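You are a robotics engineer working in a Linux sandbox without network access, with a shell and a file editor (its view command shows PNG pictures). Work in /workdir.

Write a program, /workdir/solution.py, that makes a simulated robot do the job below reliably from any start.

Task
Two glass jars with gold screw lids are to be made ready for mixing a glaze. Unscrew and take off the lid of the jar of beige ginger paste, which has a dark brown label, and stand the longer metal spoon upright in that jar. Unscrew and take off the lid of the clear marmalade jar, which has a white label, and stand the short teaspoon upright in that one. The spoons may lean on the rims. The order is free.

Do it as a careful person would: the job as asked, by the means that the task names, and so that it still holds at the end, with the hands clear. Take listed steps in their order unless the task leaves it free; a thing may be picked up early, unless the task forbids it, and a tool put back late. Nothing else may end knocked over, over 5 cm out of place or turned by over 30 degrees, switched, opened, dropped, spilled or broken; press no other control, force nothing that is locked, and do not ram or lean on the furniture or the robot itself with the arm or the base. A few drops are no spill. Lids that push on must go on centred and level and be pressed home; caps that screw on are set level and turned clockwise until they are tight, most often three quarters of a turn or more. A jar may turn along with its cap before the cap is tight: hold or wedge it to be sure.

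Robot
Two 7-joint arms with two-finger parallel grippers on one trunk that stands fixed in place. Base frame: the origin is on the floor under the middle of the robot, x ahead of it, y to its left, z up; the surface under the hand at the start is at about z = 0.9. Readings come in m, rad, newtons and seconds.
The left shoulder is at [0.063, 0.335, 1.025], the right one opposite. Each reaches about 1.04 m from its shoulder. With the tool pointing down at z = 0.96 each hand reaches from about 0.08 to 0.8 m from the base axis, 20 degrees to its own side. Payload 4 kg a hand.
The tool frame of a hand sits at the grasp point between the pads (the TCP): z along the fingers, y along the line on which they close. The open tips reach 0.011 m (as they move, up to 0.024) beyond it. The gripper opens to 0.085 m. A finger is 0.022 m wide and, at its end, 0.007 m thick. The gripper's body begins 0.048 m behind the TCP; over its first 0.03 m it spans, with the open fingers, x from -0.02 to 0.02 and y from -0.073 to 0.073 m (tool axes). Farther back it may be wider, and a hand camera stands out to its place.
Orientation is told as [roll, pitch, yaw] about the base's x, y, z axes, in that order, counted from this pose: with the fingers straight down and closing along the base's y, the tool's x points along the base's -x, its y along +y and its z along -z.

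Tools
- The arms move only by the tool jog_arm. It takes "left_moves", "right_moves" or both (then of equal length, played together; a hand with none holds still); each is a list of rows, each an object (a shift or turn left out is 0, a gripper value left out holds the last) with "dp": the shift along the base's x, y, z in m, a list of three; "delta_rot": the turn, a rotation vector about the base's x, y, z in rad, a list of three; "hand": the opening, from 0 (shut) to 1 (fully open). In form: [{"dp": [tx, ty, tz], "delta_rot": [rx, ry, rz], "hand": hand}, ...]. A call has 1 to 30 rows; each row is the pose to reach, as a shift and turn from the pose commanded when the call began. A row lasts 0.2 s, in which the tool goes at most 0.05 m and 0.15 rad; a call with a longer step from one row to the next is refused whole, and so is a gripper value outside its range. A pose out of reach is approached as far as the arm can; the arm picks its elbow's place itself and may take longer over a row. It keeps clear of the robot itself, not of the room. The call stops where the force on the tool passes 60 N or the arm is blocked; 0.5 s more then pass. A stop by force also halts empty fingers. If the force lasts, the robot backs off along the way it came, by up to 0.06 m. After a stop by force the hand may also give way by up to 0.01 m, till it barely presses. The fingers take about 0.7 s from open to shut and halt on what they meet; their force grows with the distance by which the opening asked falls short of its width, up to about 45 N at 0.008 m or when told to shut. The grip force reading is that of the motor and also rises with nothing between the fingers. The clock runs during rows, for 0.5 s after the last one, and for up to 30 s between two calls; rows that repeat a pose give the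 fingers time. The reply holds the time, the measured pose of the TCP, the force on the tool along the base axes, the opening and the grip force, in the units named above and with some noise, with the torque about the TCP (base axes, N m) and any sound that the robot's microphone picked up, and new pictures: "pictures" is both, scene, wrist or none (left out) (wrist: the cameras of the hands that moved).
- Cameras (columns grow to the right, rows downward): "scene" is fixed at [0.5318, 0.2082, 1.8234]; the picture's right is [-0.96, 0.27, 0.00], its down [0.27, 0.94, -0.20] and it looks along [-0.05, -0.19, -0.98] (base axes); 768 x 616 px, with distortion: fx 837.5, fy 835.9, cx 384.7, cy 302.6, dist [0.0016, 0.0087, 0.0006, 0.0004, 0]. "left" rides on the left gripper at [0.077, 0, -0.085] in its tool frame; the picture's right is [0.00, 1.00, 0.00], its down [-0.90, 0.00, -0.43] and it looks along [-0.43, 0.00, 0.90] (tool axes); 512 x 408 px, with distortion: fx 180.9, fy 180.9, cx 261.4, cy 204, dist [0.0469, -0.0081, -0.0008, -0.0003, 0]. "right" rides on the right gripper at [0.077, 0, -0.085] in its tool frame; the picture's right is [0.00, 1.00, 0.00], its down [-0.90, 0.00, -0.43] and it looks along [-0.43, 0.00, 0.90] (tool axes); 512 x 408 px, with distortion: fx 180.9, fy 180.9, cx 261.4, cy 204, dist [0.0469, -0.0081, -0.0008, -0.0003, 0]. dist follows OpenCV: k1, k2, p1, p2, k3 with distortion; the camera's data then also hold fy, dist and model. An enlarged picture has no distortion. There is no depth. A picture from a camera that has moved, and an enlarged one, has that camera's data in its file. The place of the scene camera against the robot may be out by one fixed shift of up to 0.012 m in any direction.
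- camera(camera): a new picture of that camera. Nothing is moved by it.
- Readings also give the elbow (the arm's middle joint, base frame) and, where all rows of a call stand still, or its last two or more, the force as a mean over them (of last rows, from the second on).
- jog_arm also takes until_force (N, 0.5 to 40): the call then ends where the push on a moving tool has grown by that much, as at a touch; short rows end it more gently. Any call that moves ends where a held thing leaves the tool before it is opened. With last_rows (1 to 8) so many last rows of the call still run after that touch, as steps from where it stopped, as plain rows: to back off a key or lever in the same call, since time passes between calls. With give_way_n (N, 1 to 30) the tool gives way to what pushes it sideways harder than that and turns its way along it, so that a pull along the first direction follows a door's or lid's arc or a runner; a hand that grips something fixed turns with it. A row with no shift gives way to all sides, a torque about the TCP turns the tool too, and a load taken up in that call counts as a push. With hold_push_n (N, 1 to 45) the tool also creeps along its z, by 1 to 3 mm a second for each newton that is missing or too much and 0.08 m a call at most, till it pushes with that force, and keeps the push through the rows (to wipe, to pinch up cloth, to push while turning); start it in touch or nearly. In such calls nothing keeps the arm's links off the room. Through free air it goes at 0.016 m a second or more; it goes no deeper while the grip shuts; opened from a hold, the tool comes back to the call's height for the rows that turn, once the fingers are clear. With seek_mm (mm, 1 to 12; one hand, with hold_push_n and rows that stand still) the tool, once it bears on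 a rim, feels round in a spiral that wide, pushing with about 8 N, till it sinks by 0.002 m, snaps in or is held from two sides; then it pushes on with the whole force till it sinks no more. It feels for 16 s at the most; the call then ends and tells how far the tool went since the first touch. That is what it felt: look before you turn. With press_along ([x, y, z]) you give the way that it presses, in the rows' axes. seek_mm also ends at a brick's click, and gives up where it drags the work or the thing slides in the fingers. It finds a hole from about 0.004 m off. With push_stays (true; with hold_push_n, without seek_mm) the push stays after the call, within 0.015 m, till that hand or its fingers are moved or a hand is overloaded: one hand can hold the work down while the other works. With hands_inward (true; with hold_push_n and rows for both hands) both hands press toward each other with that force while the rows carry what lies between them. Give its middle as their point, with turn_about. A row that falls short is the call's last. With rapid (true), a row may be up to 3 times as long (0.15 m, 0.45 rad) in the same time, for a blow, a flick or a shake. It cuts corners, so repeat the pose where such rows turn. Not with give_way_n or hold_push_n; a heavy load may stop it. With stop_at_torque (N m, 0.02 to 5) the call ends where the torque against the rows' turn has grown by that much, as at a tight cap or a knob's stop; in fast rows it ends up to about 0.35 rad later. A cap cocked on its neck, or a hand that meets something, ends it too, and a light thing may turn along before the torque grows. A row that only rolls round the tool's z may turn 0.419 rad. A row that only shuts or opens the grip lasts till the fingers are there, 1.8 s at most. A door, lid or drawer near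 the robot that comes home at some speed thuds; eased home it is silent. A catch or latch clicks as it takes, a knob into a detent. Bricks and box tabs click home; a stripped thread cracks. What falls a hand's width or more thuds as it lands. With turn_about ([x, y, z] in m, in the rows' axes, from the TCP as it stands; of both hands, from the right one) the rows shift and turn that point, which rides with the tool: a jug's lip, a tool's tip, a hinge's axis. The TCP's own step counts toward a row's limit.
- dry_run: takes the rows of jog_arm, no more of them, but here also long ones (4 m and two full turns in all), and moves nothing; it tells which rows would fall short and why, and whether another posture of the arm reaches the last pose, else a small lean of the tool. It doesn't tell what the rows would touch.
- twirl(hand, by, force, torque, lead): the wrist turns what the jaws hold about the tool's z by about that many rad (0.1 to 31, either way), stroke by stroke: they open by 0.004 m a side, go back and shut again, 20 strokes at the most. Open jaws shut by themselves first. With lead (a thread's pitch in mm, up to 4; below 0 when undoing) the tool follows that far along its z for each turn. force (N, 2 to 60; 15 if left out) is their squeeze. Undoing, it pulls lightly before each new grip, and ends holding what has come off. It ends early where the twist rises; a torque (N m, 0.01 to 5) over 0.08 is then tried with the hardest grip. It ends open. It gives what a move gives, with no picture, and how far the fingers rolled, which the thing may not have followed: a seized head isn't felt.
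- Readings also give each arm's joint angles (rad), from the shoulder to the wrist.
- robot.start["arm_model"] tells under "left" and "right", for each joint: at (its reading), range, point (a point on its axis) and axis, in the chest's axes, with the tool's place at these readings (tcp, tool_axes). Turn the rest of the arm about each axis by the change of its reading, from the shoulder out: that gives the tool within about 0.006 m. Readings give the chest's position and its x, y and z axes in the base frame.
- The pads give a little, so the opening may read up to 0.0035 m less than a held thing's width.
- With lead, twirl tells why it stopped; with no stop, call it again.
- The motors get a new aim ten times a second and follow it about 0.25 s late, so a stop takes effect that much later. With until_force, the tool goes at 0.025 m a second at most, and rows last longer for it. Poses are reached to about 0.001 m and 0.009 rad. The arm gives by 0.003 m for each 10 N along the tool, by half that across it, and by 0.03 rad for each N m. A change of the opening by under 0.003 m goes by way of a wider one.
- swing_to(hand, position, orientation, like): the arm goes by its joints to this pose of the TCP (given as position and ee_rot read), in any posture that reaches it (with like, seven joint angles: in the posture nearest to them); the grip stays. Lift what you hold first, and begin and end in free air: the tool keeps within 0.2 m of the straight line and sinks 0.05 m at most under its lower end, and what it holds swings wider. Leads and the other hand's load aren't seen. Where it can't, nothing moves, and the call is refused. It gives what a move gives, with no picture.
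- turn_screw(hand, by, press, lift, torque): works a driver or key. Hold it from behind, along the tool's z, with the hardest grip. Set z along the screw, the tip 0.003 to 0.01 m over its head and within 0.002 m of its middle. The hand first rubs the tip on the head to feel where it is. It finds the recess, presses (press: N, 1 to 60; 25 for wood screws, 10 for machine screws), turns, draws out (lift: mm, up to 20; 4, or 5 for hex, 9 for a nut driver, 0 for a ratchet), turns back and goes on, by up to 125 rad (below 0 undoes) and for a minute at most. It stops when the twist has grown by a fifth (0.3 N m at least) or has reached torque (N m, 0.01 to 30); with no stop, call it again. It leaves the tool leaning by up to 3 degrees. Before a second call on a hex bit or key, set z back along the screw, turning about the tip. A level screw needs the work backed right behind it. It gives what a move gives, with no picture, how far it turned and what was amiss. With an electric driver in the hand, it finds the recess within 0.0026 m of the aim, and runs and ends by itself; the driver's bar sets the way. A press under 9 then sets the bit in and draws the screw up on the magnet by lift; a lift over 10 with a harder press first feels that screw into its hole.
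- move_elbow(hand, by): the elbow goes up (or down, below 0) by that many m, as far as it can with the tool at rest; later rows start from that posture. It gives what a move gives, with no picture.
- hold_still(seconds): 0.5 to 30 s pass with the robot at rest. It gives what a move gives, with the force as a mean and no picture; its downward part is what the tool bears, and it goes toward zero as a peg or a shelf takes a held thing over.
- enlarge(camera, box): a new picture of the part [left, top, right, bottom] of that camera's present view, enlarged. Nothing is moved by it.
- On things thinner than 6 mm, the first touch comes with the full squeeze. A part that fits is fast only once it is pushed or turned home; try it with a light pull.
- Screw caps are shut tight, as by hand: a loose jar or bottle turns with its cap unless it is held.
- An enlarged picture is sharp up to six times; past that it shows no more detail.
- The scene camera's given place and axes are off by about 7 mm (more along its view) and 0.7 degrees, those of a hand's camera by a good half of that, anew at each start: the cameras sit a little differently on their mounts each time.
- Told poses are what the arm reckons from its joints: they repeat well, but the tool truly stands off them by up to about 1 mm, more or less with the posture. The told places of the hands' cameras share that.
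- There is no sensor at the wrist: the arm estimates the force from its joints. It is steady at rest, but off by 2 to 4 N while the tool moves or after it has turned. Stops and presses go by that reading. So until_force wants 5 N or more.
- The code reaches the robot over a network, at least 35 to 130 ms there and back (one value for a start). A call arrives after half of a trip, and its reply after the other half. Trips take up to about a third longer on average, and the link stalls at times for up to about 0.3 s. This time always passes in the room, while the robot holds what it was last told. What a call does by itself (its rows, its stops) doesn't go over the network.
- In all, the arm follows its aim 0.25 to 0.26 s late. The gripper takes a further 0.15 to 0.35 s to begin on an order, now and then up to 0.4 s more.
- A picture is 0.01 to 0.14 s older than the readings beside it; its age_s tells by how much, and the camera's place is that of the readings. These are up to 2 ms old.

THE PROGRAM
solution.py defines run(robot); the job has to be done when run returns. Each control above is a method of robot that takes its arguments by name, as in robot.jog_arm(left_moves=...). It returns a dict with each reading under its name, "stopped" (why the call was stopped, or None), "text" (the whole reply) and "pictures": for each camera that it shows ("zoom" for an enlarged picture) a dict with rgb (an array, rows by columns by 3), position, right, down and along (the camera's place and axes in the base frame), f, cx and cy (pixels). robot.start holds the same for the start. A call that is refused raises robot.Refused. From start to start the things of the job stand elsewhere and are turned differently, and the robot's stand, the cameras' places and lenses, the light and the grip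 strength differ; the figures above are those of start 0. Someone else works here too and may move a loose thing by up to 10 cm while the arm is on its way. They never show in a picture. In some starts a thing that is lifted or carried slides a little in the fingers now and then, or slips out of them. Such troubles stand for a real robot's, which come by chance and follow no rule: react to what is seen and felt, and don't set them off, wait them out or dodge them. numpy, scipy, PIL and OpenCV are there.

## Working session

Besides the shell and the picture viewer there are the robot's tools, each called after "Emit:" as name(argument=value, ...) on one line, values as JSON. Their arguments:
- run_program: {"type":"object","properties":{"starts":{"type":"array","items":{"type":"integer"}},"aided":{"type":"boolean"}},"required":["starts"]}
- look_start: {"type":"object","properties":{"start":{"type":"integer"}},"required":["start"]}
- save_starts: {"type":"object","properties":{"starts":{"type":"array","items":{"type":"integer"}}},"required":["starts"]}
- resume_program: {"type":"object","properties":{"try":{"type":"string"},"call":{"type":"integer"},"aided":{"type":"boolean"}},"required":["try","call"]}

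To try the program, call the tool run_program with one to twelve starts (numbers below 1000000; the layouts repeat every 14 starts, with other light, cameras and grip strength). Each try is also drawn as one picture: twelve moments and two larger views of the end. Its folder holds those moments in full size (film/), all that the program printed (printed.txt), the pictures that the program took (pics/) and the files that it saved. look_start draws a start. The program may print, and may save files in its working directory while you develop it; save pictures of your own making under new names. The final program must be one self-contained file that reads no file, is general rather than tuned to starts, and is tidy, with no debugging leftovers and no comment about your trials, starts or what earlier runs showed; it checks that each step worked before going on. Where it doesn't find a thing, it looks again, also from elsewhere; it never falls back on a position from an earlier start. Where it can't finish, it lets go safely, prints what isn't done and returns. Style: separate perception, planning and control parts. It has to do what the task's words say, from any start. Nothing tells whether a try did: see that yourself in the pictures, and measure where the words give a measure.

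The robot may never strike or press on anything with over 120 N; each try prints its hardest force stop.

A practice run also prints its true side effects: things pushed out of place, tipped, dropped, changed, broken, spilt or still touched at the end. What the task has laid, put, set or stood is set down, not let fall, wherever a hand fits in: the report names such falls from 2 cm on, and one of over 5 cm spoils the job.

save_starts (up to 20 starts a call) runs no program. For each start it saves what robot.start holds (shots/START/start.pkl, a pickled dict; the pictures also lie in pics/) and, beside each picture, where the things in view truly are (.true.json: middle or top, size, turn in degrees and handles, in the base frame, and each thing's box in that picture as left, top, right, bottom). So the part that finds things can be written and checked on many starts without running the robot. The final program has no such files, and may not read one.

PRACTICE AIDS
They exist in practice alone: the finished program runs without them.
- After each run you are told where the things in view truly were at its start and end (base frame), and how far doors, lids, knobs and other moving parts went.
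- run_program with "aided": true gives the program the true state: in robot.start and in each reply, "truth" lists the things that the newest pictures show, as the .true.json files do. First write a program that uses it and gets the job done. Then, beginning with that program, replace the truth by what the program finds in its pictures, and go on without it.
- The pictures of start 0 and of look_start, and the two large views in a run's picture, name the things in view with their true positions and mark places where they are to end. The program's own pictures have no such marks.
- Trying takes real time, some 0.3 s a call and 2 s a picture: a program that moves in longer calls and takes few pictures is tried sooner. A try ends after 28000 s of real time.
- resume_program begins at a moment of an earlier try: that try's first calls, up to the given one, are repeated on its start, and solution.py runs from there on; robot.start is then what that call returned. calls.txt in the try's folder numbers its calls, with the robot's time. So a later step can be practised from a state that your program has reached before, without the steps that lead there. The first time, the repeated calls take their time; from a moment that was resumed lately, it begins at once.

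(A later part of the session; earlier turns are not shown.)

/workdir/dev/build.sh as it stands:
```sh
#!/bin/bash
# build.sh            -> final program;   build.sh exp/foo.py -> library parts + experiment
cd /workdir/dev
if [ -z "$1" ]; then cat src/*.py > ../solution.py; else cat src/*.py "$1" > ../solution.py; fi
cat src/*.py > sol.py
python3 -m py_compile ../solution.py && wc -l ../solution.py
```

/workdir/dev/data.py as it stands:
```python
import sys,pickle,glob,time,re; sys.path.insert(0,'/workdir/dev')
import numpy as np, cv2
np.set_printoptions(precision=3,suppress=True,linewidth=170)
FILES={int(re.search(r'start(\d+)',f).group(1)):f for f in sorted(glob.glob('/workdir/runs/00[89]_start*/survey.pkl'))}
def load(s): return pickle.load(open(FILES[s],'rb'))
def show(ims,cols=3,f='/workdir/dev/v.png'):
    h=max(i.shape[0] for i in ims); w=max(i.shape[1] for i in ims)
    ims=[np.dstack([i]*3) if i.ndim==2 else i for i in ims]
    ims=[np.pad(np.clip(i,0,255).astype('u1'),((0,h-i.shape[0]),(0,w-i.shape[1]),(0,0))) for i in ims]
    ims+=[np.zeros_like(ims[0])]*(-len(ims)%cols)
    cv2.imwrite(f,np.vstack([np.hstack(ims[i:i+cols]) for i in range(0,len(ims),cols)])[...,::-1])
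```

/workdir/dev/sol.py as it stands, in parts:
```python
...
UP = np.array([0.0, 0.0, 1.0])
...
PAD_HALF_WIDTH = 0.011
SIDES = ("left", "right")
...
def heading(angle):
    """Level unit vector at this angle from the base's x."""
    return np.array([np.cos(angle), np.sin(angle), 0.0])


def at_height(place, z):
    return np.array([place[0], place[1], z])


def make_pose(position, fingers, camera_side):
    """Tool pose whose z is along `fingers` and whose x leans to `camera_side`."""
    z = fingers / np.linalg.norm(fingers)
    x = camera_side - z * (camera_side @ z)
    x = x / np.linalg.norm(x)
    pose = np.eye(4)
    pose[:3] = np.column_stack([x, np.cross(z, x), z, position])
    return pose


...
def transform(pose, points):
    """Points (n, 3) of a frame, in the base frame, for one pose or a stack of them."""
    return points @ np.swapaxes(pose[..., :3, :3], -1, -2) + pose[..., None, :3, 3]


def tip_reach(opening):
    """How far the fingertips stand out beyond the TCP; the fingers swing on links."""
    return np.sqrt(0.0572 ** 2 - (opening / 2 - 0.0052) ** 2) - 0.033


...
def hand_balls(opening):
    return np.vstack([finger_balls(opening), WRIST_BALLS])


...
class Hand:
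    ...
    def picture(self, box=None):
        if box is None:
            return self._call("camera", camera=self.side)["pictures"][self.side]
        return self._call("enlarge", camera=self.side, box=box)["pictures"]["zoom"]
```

View /workdir/dev/v.png

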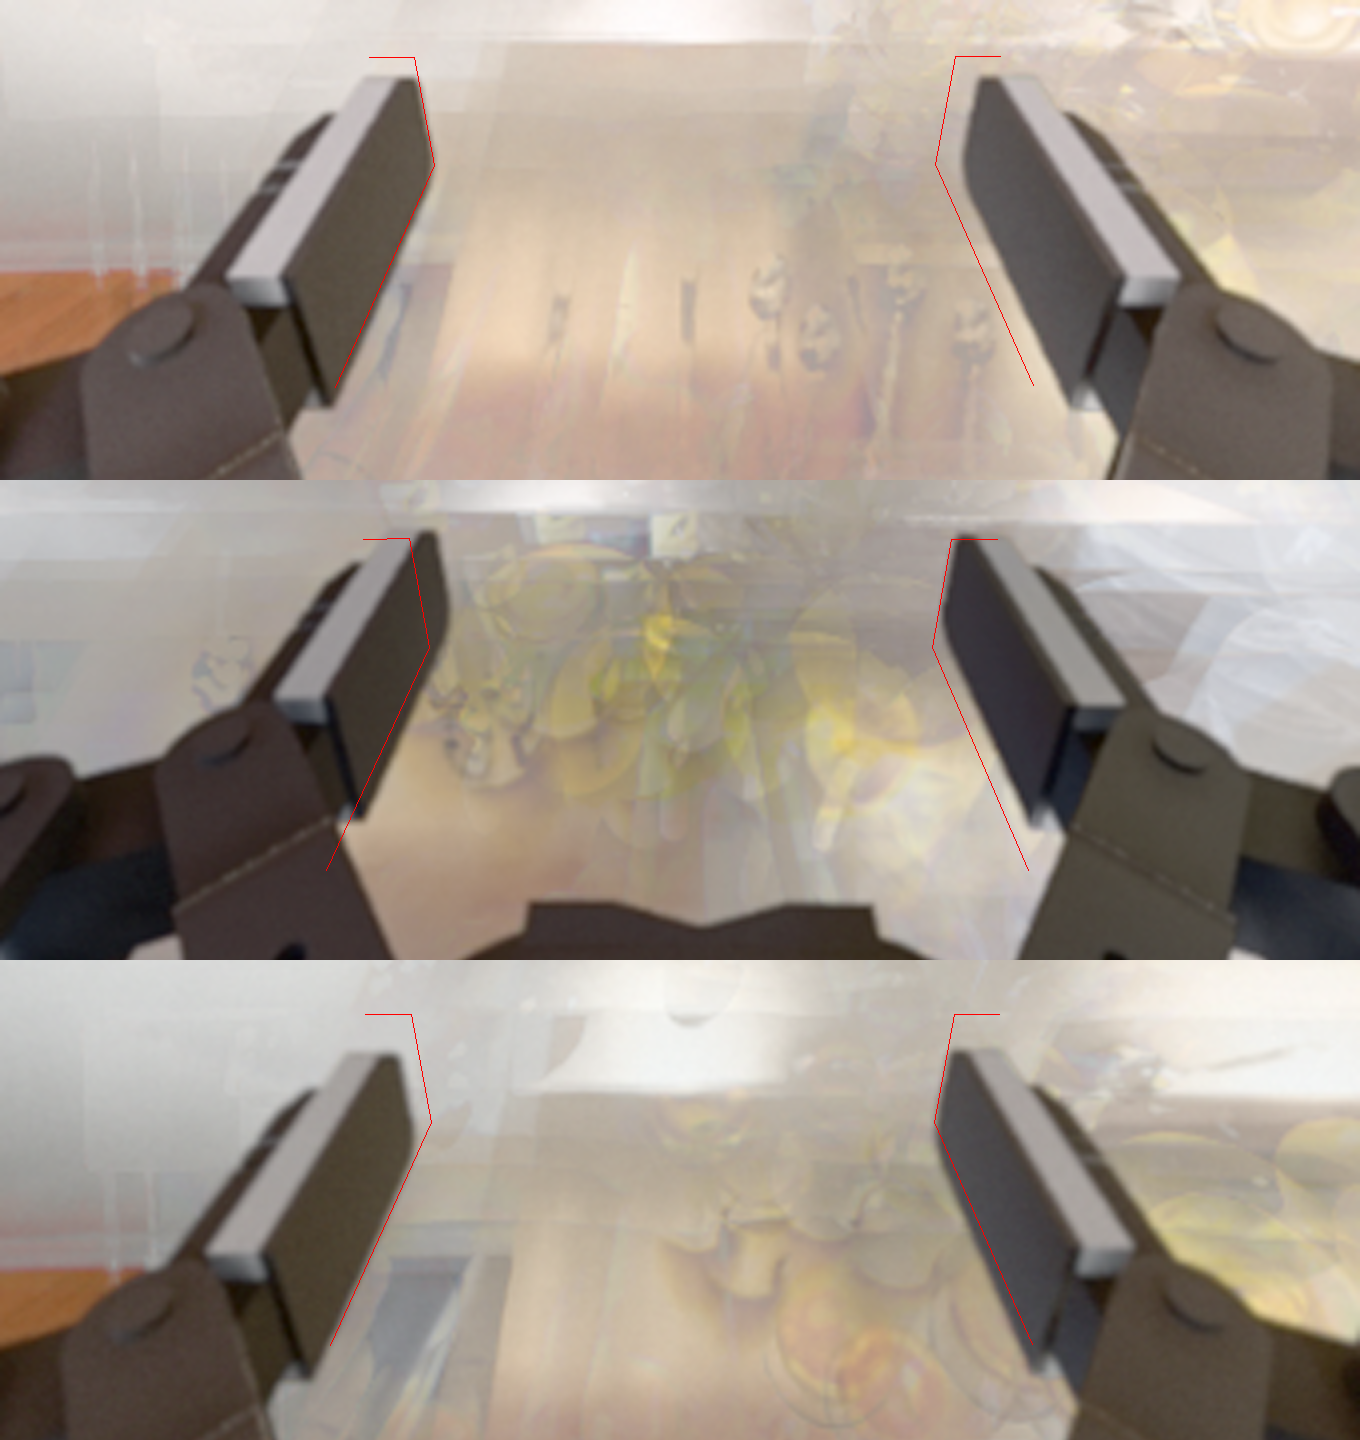

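```bash
cd /workdir && cat > dev/src/10_perception.py <<'E'


# ======================================================================================
# Perception
# ======================================================================================

class View:
    """A picture without distortion, with the place that it was taken from.

    `balls` (centres, radii) cover the robot; what lies behind them counts as not seen."""

    def __init__(self, picture, origin, balls=None):
        self.origin = origin
        self.axes = np.array([picture["right"], picture["down"], picture["along"]])
        self.focal = picture["f"]
        self.lens = np.array([[self.focal, 0, picture["cx"]],
                              [0, picture.get("fy", self.focal), picture["cy"]], [0, 0, 1]])
        self.rgb = np.ascontiguousarray(picture["rgb"])
        if "dist" in picture:
            self.rgb = cv2.undistort(self.rgb, self.lens, np.array(picture["dist"]))
        self.sight = np.full(self.rgb.shape[:2], np.inf, np.float32)    # depth up to the robot
        if balls is not None:
            self._hide(*balls)
        self.sight[:4] = self.sight[-4:] = self.sight[:, :4] = self.sight[:, -4:] = 0
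        self._edges = {}

    def _hide(self, centres, radii):
        rows, columns = np.mgrid[1:self.sight.shape[0]:3, 1:self.sight.shape[1]:3]
        rays = self.rays(columns, rows)
        lengths = np.linalg.norm(rays, axis=-1)
        centres = centres - self.origin
        along = rays @ centres.T / lengths[..., None]
        hit = ((centres ** 2).sum(1) - along ** 2 < radii ** 2) & (along > radii)
        depth = np.where(hit, along, np.inf).min(-1) / lengths
        self.sight = cv2.resize(depth.astype(np.float32), self.sight.shape[::-1],
                                interpolation=cv2.INTER_NEAREST)

    def rays(self, columns, rows):
        """Directions through pixels, one unit of depth long."""
        pixels = np.stack([columns, rows, np.ones_like(rows)], -1)
        return pixels @ (np.linalg.inv(self.lens).T @ self.axes)

    def project(self, points):
        """Pixels (column + i row) and depths of points."""
        scaled = (points - self.origin) @ (self.lens @ self.axes).T
        depth = np.maximum(scaled[..., 2], 1e-3)
        return (scaled[..., 0] + 1j * scaled[..., 1]) / depth, depth

    def sees(self, pixels, depth):
        return (depth > 0.02) & (depth < sample(self.sight, pixels, cv2.INTER_NEAREST))

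    def edges(self, blur):
        """The picture's edge field, spread over about `blur` pixels."""
        level = int(np.clip(np.round(2 * np.log2(blur)), 0, 8))
        if None not in self._edges:
            self._edges[None] = edge_field(self.rgb)
        if level not in self._edges:
            self._edges[level] = spread(self._edges[None], 2 ** (level / 2))
        return self._edges[level]


def sample(image, pixels, interpolation=cv2.INTER_LINEAR):
    """Values of an image at pixels (column + i row); zero outside it."""
    flat = pixels.reshape(len(pixels), -1).astype(np.complex64)
    values = cv2.remap(image, flat.real.copy(), flat.imag.copy(), interpolation)
    return values.reshape(pixels.shape + image.shape[2:])


def edge_field(rgb):
    """Thin edges, each as a vector at twice the edge's angle; faint ones are shorter."""
    smooth = cv2.GaussianBlur(rgb.astype(np.float32), (0, 0), 0.8)
    slopes = cv2.Sobel(smooth, -1, 1, 0) + 1j * cv2.Sobel(smooth, -1, 0, 1)
    slope = np.take_along_axis(slopes, np.abs(slopes).argmax(2)[..., None], 2)[..., 0]
    grain = np.median(np.abs(slope)) + 2.0
    thin = cv2.Canny(slope.real.astype(np.int16), slope.imag.astype(np.int16),
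                     1.5 * grain, 2.5 * grain, L2gradient=True) > 0
    field = -slope ** 2 / (np.abs(slope) ** 2 + (2.5 * grain) ** 2) * thin
    return np.dstack([field.real, field.imag]).astype(np.float32)


def spread(field, blur):
    """Widen the edges of a field; a full edge keeps about the length 1."""
    wide = cv2.GaussianBlur(field, (0, 0), blur) * np.float32(2.5 * blur)
    return wide / np.maximum(1, np.linalg.norm(wide, axis=2, keepdims=True) ** 0.7)


def agreement(edges, directions):
    """1 where an edge runs along the direction (complex), -1 where it runs across."""
    doubled = directions ** 2 / (np.abs(directions) ** 2 + 1e-12)
    return edges[..., 0] * doubled.real + edges[..., 1] * doubled.imag


def match(views, outlines, tolerance):
    """How well each outline (n, segments, 2 ends, 3) lies on edges: about 0 to 1."""
    total, count = np.zeros(len(outlines)), np.zeros(len(outlines))
    for view in views:
        ends, depths = view.project(outlines)
        pixels = ends.mean(-1)
        seen = view.sees(pixels, depths[..., 0])
        edges = sample(view.edges(tolerance * view.focal / np.median(depths[0])), pixels)
        total += (agreement(edges, ends[..., 1] - ends[..., 0]) * seen).sum(1)
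        count += seen.sum(1)
    return total / np.maximum(count, max(0.5 * outlines.shape[1], 0.8 * count.max()))


def fit(views, outline_at, guess, spans, tolerance):
    """Search round a guess, coarse to fine, for the outline that lies best on the edges.

    `outline_at` turns rows of parameters into outlines. Gives the parameters and their match."""
    steps = np.linspace(-1, 1, 7 if len(guess) <= 3 else 5)
    grid = np.array(list(itertools.product(steps, repeat=len(guess))))
    best, spans = np.array(guess, float), np.array(spans, float)
    for shrink in 0.55 ** np.arange(7):
        trials = best + grid * spans * shrink
        best = trials[match(views, outline_at(trials), tolerance * shrink).argmax()]
    return best, float(match(views, outline_at(best[None]), 0.0008)[0])


def segments(*lines, step=0.004):
    """Short segments (n, 2, 3) that run along polylines."""
    pieces = []
    for line in lines:
        run = np.append(0, np.cumsum(np.linalg.norm(np.diff(line, axis=0), axis=1)))
        marks = np.linspace(0, run[-1], max(int(run[-1] / step), 1) + 1)
        points = np.column_stack([np.interp(marks, run, values) for values in np.transpose(line)])
        pieces.append(np.stack([points[:-1], points[1:]], 1))
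    return np.concatenate(pieces)


def ring(radius, z):
    angles = np.linspace(0, 2 * np.pi, 49)
    return np.column_stack([radius * np.cos(angles), radius * np.sin(angles), np.full(49, z)])


def find_mount_error(pictures, tool, gap):
    """True less told place of a hand's camera (tool frame), from where it sees its own pads.

    The pictures share the opening; the last one was taken at the pose `tool`."""
    steady = np.percentile([picture["rgb"] for picture in pictures], 70, axis=0).astype(np.uint8)
    view = View({**pictures[-1], "rgb": steady}, pictures[-1]["position"])
    brightness = np.log(cv2.GaussianBlur(steady.astype(np.float32).sum(2), (0, 0), 0.6) + 30)
    brightness = cv2.undistort(brightness, view.lens, np.array(pictures[-1]["dist"]))
    x, y, tip = PAD_HALF_WIDTH, gap / 2, tip_reach(gap)
    pad = segments([(x, y + 0.0013, tip - 0.034), (x, y + 0.0013, tip - 0.003)],
                   [(x, y + 0.002, tip), (x, y + 0.006, tip)],
                   [(x - 0.003, y, tip), (0.003 - x, y, tip)],
                   [(-x, y, tip - 0.004), (-x, y, tip - 0.034)], step=0.001)
    pads = np.concatenate([pad, pad[:, ::-1] * [1, -1, 1]])

    def contrast(errors, reach):
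        points = (pads - errors[:, None, None]).reshape(len(errors), -1, 3)
        ends = view.project(transform(tool, points))[0].reshape(len(errors), -1, 2)
        outward = 1j * reach * np.exp(1j * np.angle(ends[..., 1] - ends[..., 0]))
        middles = ends.mean(-1)
        rise = sample(brightness, middles - outward) - sample(brightness, middles + outward)
        return rise.mean(1)

    grid = np.array(list(itertools.product(np.linspace(-1, 1, 15), repeat=3)))
    error = np.zeros(3)
    for span, reach in ((0.011, 2.0), (0.003, 1.0), (0.001, 0.7)):
        trials = error + span * grid
        error = trials[contrast(trials, reach).argmax()]
    return error
E
dev/build.sh >/dev/null; python3 - <<'E'
import sys; sys.path.insert(0,'dev')
from data import *
from sol import *
from lib0 import project
ims=[]; E={}
for s in FILES:
  D=load(s)
  for side in SIDES:
    S=[x for x in D['shots'] if x['side']==side and x['tag'] in('near','far')]
    t=time.time(); e=find_mount_error([x['pic'] for x in S],S[-1]['pose'],S[-1]['gap']); E[s,side]=e
    m=np.percentile([x['pic']['rgb'] for x in S],70,axis=0)
    k=2; im=cv2.resize((255*(m[220:340,140:390]/255)**0.6).astype('u1'),None,fx=k,fy=k,interpolation=cv2.INTER_CUBIC)
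    P=S[0]['pose']; g=S[0]['gap']/2
    for sg in(-1,1):
        pts=np.array([[.011,g+.007,.011],[.011,g,.011],[-.011,g,.011],[-.011,g,-.0265]])*[1,sg,1]-e
        u,v=project(S[0]['pic'],pts@P[:3,:3].T+P[:3,3])
        cv2.polylines(im,[np.c_[(u-140+.5)*k,(v-220+.5)*k].astype('i4')],False,(255,0,0),1)
    ims.append(im)
A=np.array(list(E.values()))*1000; print(A.round(1).T,A.mean(0),A.std(0))
pickle.dump(E,open('dev/mount.pkl','wb'))
show(ims[:12],3)
E
```

```text
[[  2.9  10.    5.6   0.6   5.9   3.7   7.    2.3   2.1   2.    7.9   5.9   0.    3.9   1.3   3.6   8.9  -2.4   3.9   7.    5.7   3.9   4.6   4.9  11.4   6.1   7.1
    6.6]
 [-11.4   9.3   8.7  11.   -6.6  -6.6  -7.6  10.4  -5.   10.3   9.1   8.4   9.6  10.7  -6.9  11.1  -3.1   7.4  -6.   11.4  11.3  10.9   9.7   6.7  10.7   9.7   9.1
    9.7]
 [  8.7   5.9   7.   14.6  -2.   11.3   7.6  13.3   4.9   6.6  10.4  15.   14.6   9.9  -1.3  14.4   7.7  14.9   1.7  12.3   3.   15.   11.7   2.   -0.3   3.9   0.7
   14.3]] [4.714 5.082 8.128] [3.025 7.582 5.464]
```

View /workdir/dev/v.png

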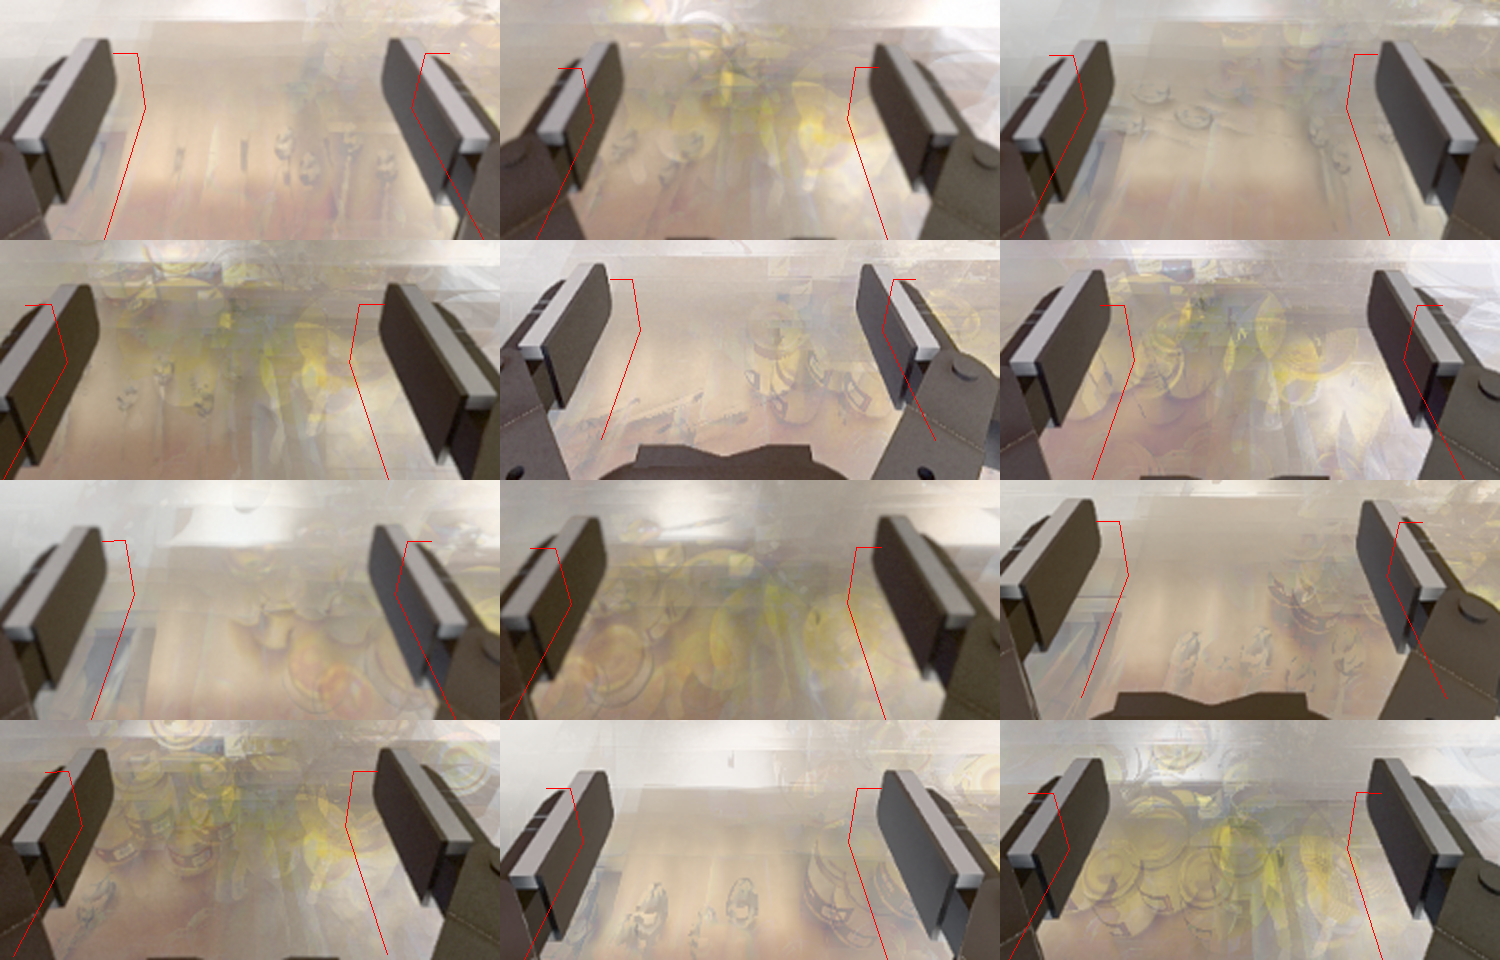

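```bash
cd /workdir && python3 - <<'E'
p='dev/src/10_perception.py'; s=open(p).read()
s=s.replace("sample(brightness, middles - outward) - sample(brightness, middles + outward)","sample(brightness, middles + outward) - sample(brightness, middles - outward)")
s=s.replace("[(x, y + 0.002, tip), (x, y + 0.006, tip)]","[(x, y + 0.006, tip), (x, y + 0.002, tip)]")
open(p,'w').write(s)
E
cat > dev/t_mount.py <<'E'
from data import *
from sol import *
from lib0 import project
ims=[]; E={}
for s in FILES:
  D=load(s)
  for side in SIDES:
    S=[x for x in D['shots'] if x['side']==side and x['tag'] in('near','far')]
    t=time.time(); e=find_mount_error([x['pic'] for x in S],S[-1]['pose'],S[-1]['gap']); E[s,side]=e
    m=np.percentile([x['pic']['rgb'] for x in S],70,axis=0)
    k=3; im=cv2.resize((255*(m[220:340,140:390]/255)**0.6).astype('u1'),None,fx=k,fy=k,interpolation=cv2.INTER_CUBIC)
    P=S[0]['pose']; g=S[0]['gap']/2
    for sg in(-1,1):
        pts=np.array([[.011,g+.007,.011],[.011,g,.011],[-.011,g,.011],[-.011,g,-.0265],[.011,g+.0013,-.0265],[.011,g+.0013,.011]])*[1,sg,1]-e
        u,v=project(S[0]['pic'],pts@P[:3,:3].T+P[:3,3])
        cv2.polylines(im,[np.c_[(u-140+.5)*k,(v-220+.5)*k].astype('i4')],False,(255,0,0),1)
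    ims.append(im)
A=np.array(list(E.values()))*1000; print(A.round(1).T,A.mean(0),A.std(0))
pickle.dump(E,open('/workdir/dev/mount.pkl','wb'))
show(ims[:4],2)
E
dev/build.sh >/dev/null; cd dev; python3 t_mount.py
```

```text
[[-1.9  5.6  0.6 -4.4 -0.1 -2.   2.3 -2.3 -4.3 -3.3  2.4  0.9 -5.1 -0.6 -4.6 -1.1  2.6 -8.  -1.9  2.7  0.9 -1.1 -0.6 -0.1  6.9  1.6  2.   2.3]
 [-2.3  0.3 -0.7  1.6  2.9  2.9  1.7  1.1  5.   0.9  0.  -0.6 -0.3  1.4  2.7  1.7  6.3 -2.4  3.6  2.   2.1  1.6  0.4 -2.7  2.   0.7  0.   1. ]
 [ 4.1 -3.   3.   8.3 -5.4 -1.4  4.4  2.7 -1.7 -1.1  5.3  1.7  5.7  0.6 -8.1  2.3  4.9  9.  -1.4  1.4 -1.1  8.1  7.4 -5.  -4.  -5.3 -3.   4.6]] [-0.388  1.173  1.173] [3.229 1.992 4.605]
```

View /workdir/dev/v.png

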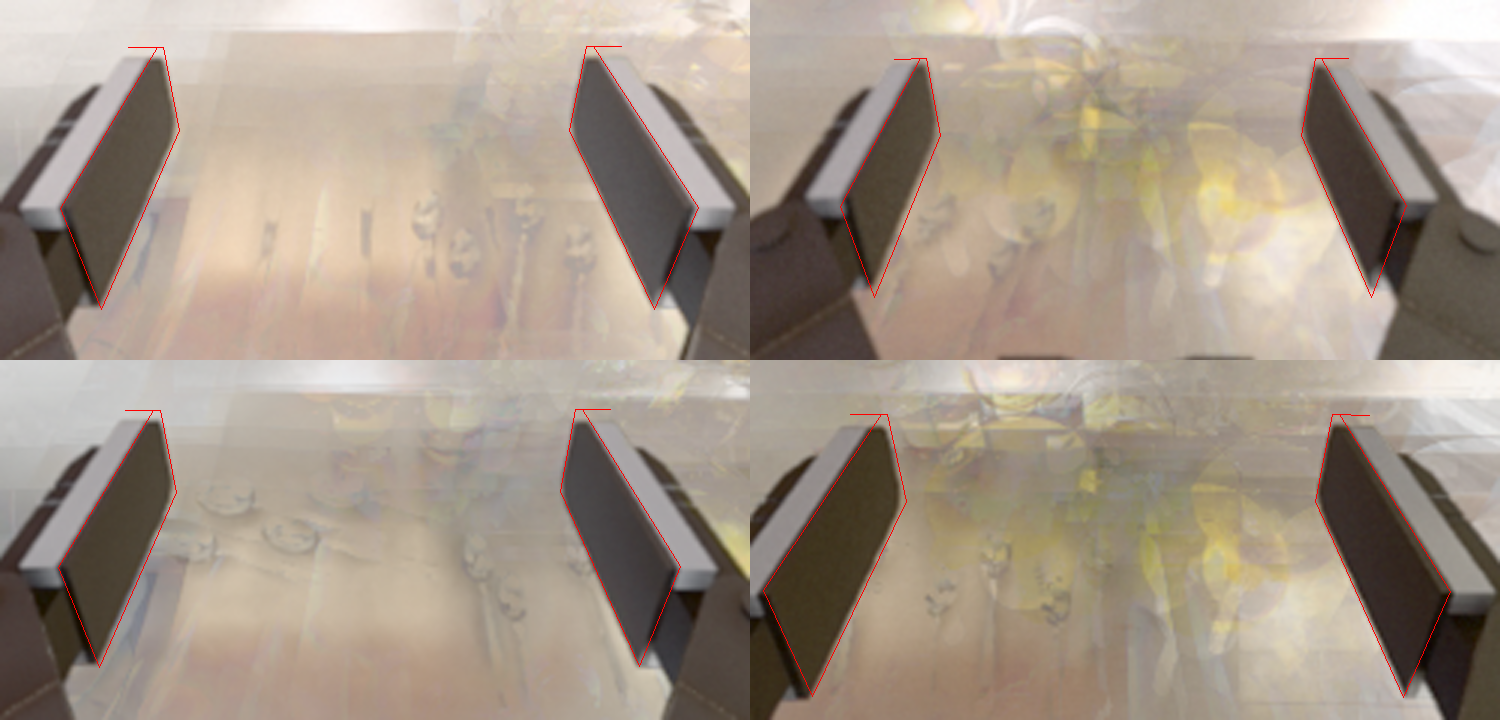

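```bash
cd /workdir/dev && cat > t_ba.py <<'E'
from data import *
from sol import *
E=pickle.load(open('mount.pkl','rb')); G={}
sift=cv2.SIFT_create(contrastThreshold=0.02); bf=cv2.BFMatcher()
for s in FILES:
    D=load(s); S=[x for x in D['shots'] if x['tag'] in('near','far')]
    F=[]
    for x in S:
        hb=hand_balls(0.085); v=View(x['pic'],x['pic']['position'],(transform(x['pose'],hb[:14,:3]),hb[:14,3]+.003))
        g=cv2.resize(cv2.cvtColor(v.rgb,cv2.COLOR_RGB2GRAY),None,fx=2,fy=2,interpolation=cv2.INTER_CUBIC)
        k,d=sift.detectAndCompute(g,cv2.resize(np.isinf(v.sight).astype('u1'),None,fx=2,fy=2)); p=(np.array([a.pt for a in k])-0.25+.5)/2-.5
        r=v.rays(p[:,0],p[:,1]); r/=np.linalg.norm(r,axis=1)[:,None]; F.append((r@x['pose'][:3,:3],d))
    M=[]
    for i in range(len(S)):
        for j in range(i):
            m=np.array([(a.queryIdx,a.trainIdx) for a,b in bf.knnMatch(F[i][1],F[j][1],k=2) if a.distance<0.7*b.distance])
            if len(m)>5: M.append((i,j,F[i][0][m[:,0]],F[j][0][m[:,1]]))
    def res(p):
        p=p.reshape(2,6); C=[]
        for x in S:
            q=p[SIDES.index(x['side'])]; R=x['pose'][:3,:3]; C.append((x['pic']['position']+R@q[:3]/1000,R@Rotation.from_rotvec(np.radians(q[3:])).as_matrix()))
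        out=[]
        for i,j,a,b in M:
            a=a@C[i][1].T; b=b@C[j][1].T; t=C[i][0]-C[j][0]; ta,tb=np.cross(t,a),np.cross(t,b)
            out.append(181*(ta*b).sum(1)/np.sqrt((ta**2).sum(1)+(tb**2).sum(1)))
        return np.r_[np.concatenate(out),p[:,:3].ravel()/30]
    p=np.zeros(12)
    for sc in (2,.7,.3): p=optimize.least_squares(res,p,loss='cauchy',f_scale=sc).x
    r=res(p); p=p.reshape(2,6)
    for k,side in enumerate(SIDES): G[s,side]=p[k]; print(s,side[0],p[k].round(2),(E[s,side]*1000).round(1),len(r),np.median(abs(r)).round(2))
pickle.dump(G,open('mount_ba.pkl','wb'))
E
time python3 t_ba.py
```

```text
Still running in the background as job /tmp/bash_jobs.1000/f217bbc381ab (pid 2163).
```

```bash
cat /tmp/bash_jobs.1000/f217bbc381ab/stdout; top -bn1 | head -12
```

```text
top - 01:17:43 up  2:24,  0 users,  load average: 1.75, 1.48, 0.90
Tasks: 84 total, 2 running, 82 sleep, 0 d-sleep, 0 stopped, 0 zombie
%Cpu(s): 62.8 us,  2.3 sy,  0.0 ni, 34.9 id,  0.0 wa,  0.0 hi,  0.0 si,  0.0 st 
MiB Mem :   3984.7 total,   2947.7 free,    570.8 used,    691.1 buff/cache     
MiB Swap:      0.0 total,      0.0 free,      0.0 used.   3414.0 avail Mem 

  PID USER      PR  NI    VIRT    RES    SHR S  %CPU  %MEM     TIME+ COMMAND
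 2166 agent     20   0  753712 273676  58588 R 127.0   6.7  10:06.82 python3.13
    1 root      10 -10   65272  13012  10072 S   0.0   0.3   0:25.80 process_a+
    2 root      20   0       0      0      0 S   0.0   0.0   0:00.00 kthreadd
    3 root      20   0       0      0      0 S   0.0   0.0   0:00.00 pool_work+
    4 root       0 -20       0      0      0 I   0.0   0.0   0:00.00 kworker/R+
```

```bash
cd /workdir/dev && python3 - <<'E'
from data import *
from sol import *
E=pickle.load(open('mount.pkl','rb'))
prof=np.array([(0,15),(10,8.5),(20,4),(35,1),(50,7),(65,17),(80,16),(100,12),(120,7.5),(140,3.5),(155,1.5),(175,1),(189,2.5)])/1000
rim=np.array([(0,15),(60,16),(65,17),(80,16),(100,12),(120,7.5),(140,3.5),(155,1.5),(175,1),(189,2.5)])/1000
ims=[]
for s in (1,13,5):
    D=load(s)
    for name,k in(('spoon',1),('teaspoon',.14/.189)):
        x=[x for x in D['shots'] if x['tag']==name][0]; t=D['truth'][name]
        v=View(x['pic'],x['pic']['position']+x['pose'][:3,:3]@E[s,x['side']])
        a=heading(np.radians(t['yaw'])); w=np.cross(UP,a)
        W,Sx=np.mgrid[-25:25:1/7,-10:200:1/7]/1000
        P=at_height(t['centre'],.9)+k*((.0945-Sx)[...,None]*a+W[...,None]*w+np.interp(Sx,*rim.T)[...,None]*UP)
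        im=sample(v.rgb,v.project(P)[0]).copy()
        im[::35,::35]=(255,0,0); im[1::35,::35]=(255,0,0); im[::35,1::70]=(255,0,0)
        ims.append(im)
show(ims[:4],1)
E
```

```text
(no output)
```

View /workdir/dev/v.png

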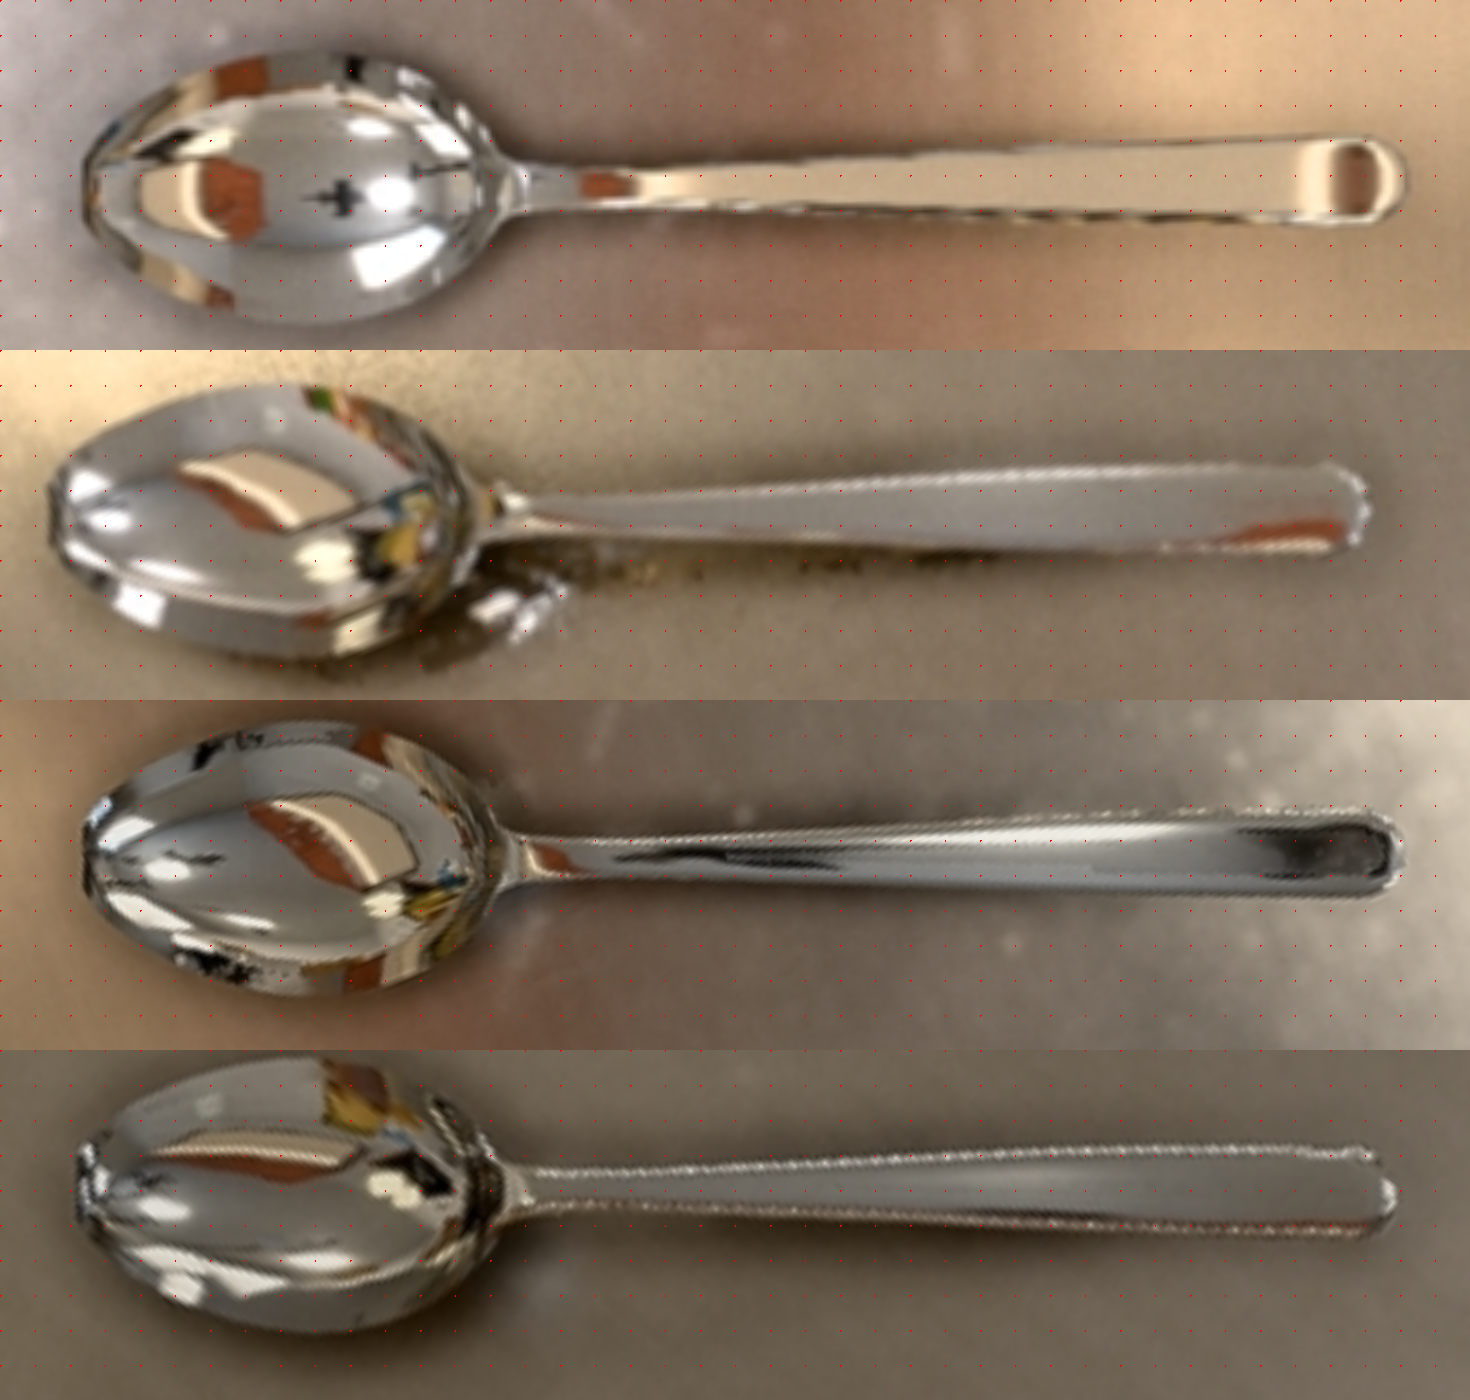

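```bash
cat /tmp/bash_jobs.1000/f217bbc381ab/stdout; cd /workdir && python3 - <<'E'
import pickle,numpy as np,cv2,sys
sys.path.insert(0,'dev')
from data import *
from sol import *
# jar side profiles from the far zooms / survey
ims=[]
E=pickle.load(open('dev/mount.pkl','rb'))
for s in (5,14,12):
    D=load(s)
    for x in D['shots']:
        if x['tag'] in('lid','gold jar lid'):
            v=View(x['pic'],x['pic']['position']+x['pose'][:3,:3]@E[s,x['side']]); c=D['truth'][x['tag']]['centre']
            im=v.rgb.copy(); r,z0,z1,R=(.0305,.992,1.006,.036) if x['tag']=='lid' else (.0345,1.017,1.028,.0375)
            for rr,z in((r,z0),(r,z1),(R,.96)):
                p=v.project(ring(rr,z)+at_height(c,0))[0]
                for a in p: cv2.circle(im,(int(round(a.real)),int(round(a.imag))),1,(255,0,0),-1)
            ims.append(im)
show(ims[:6],3)
E
```

```text
(no output)
```

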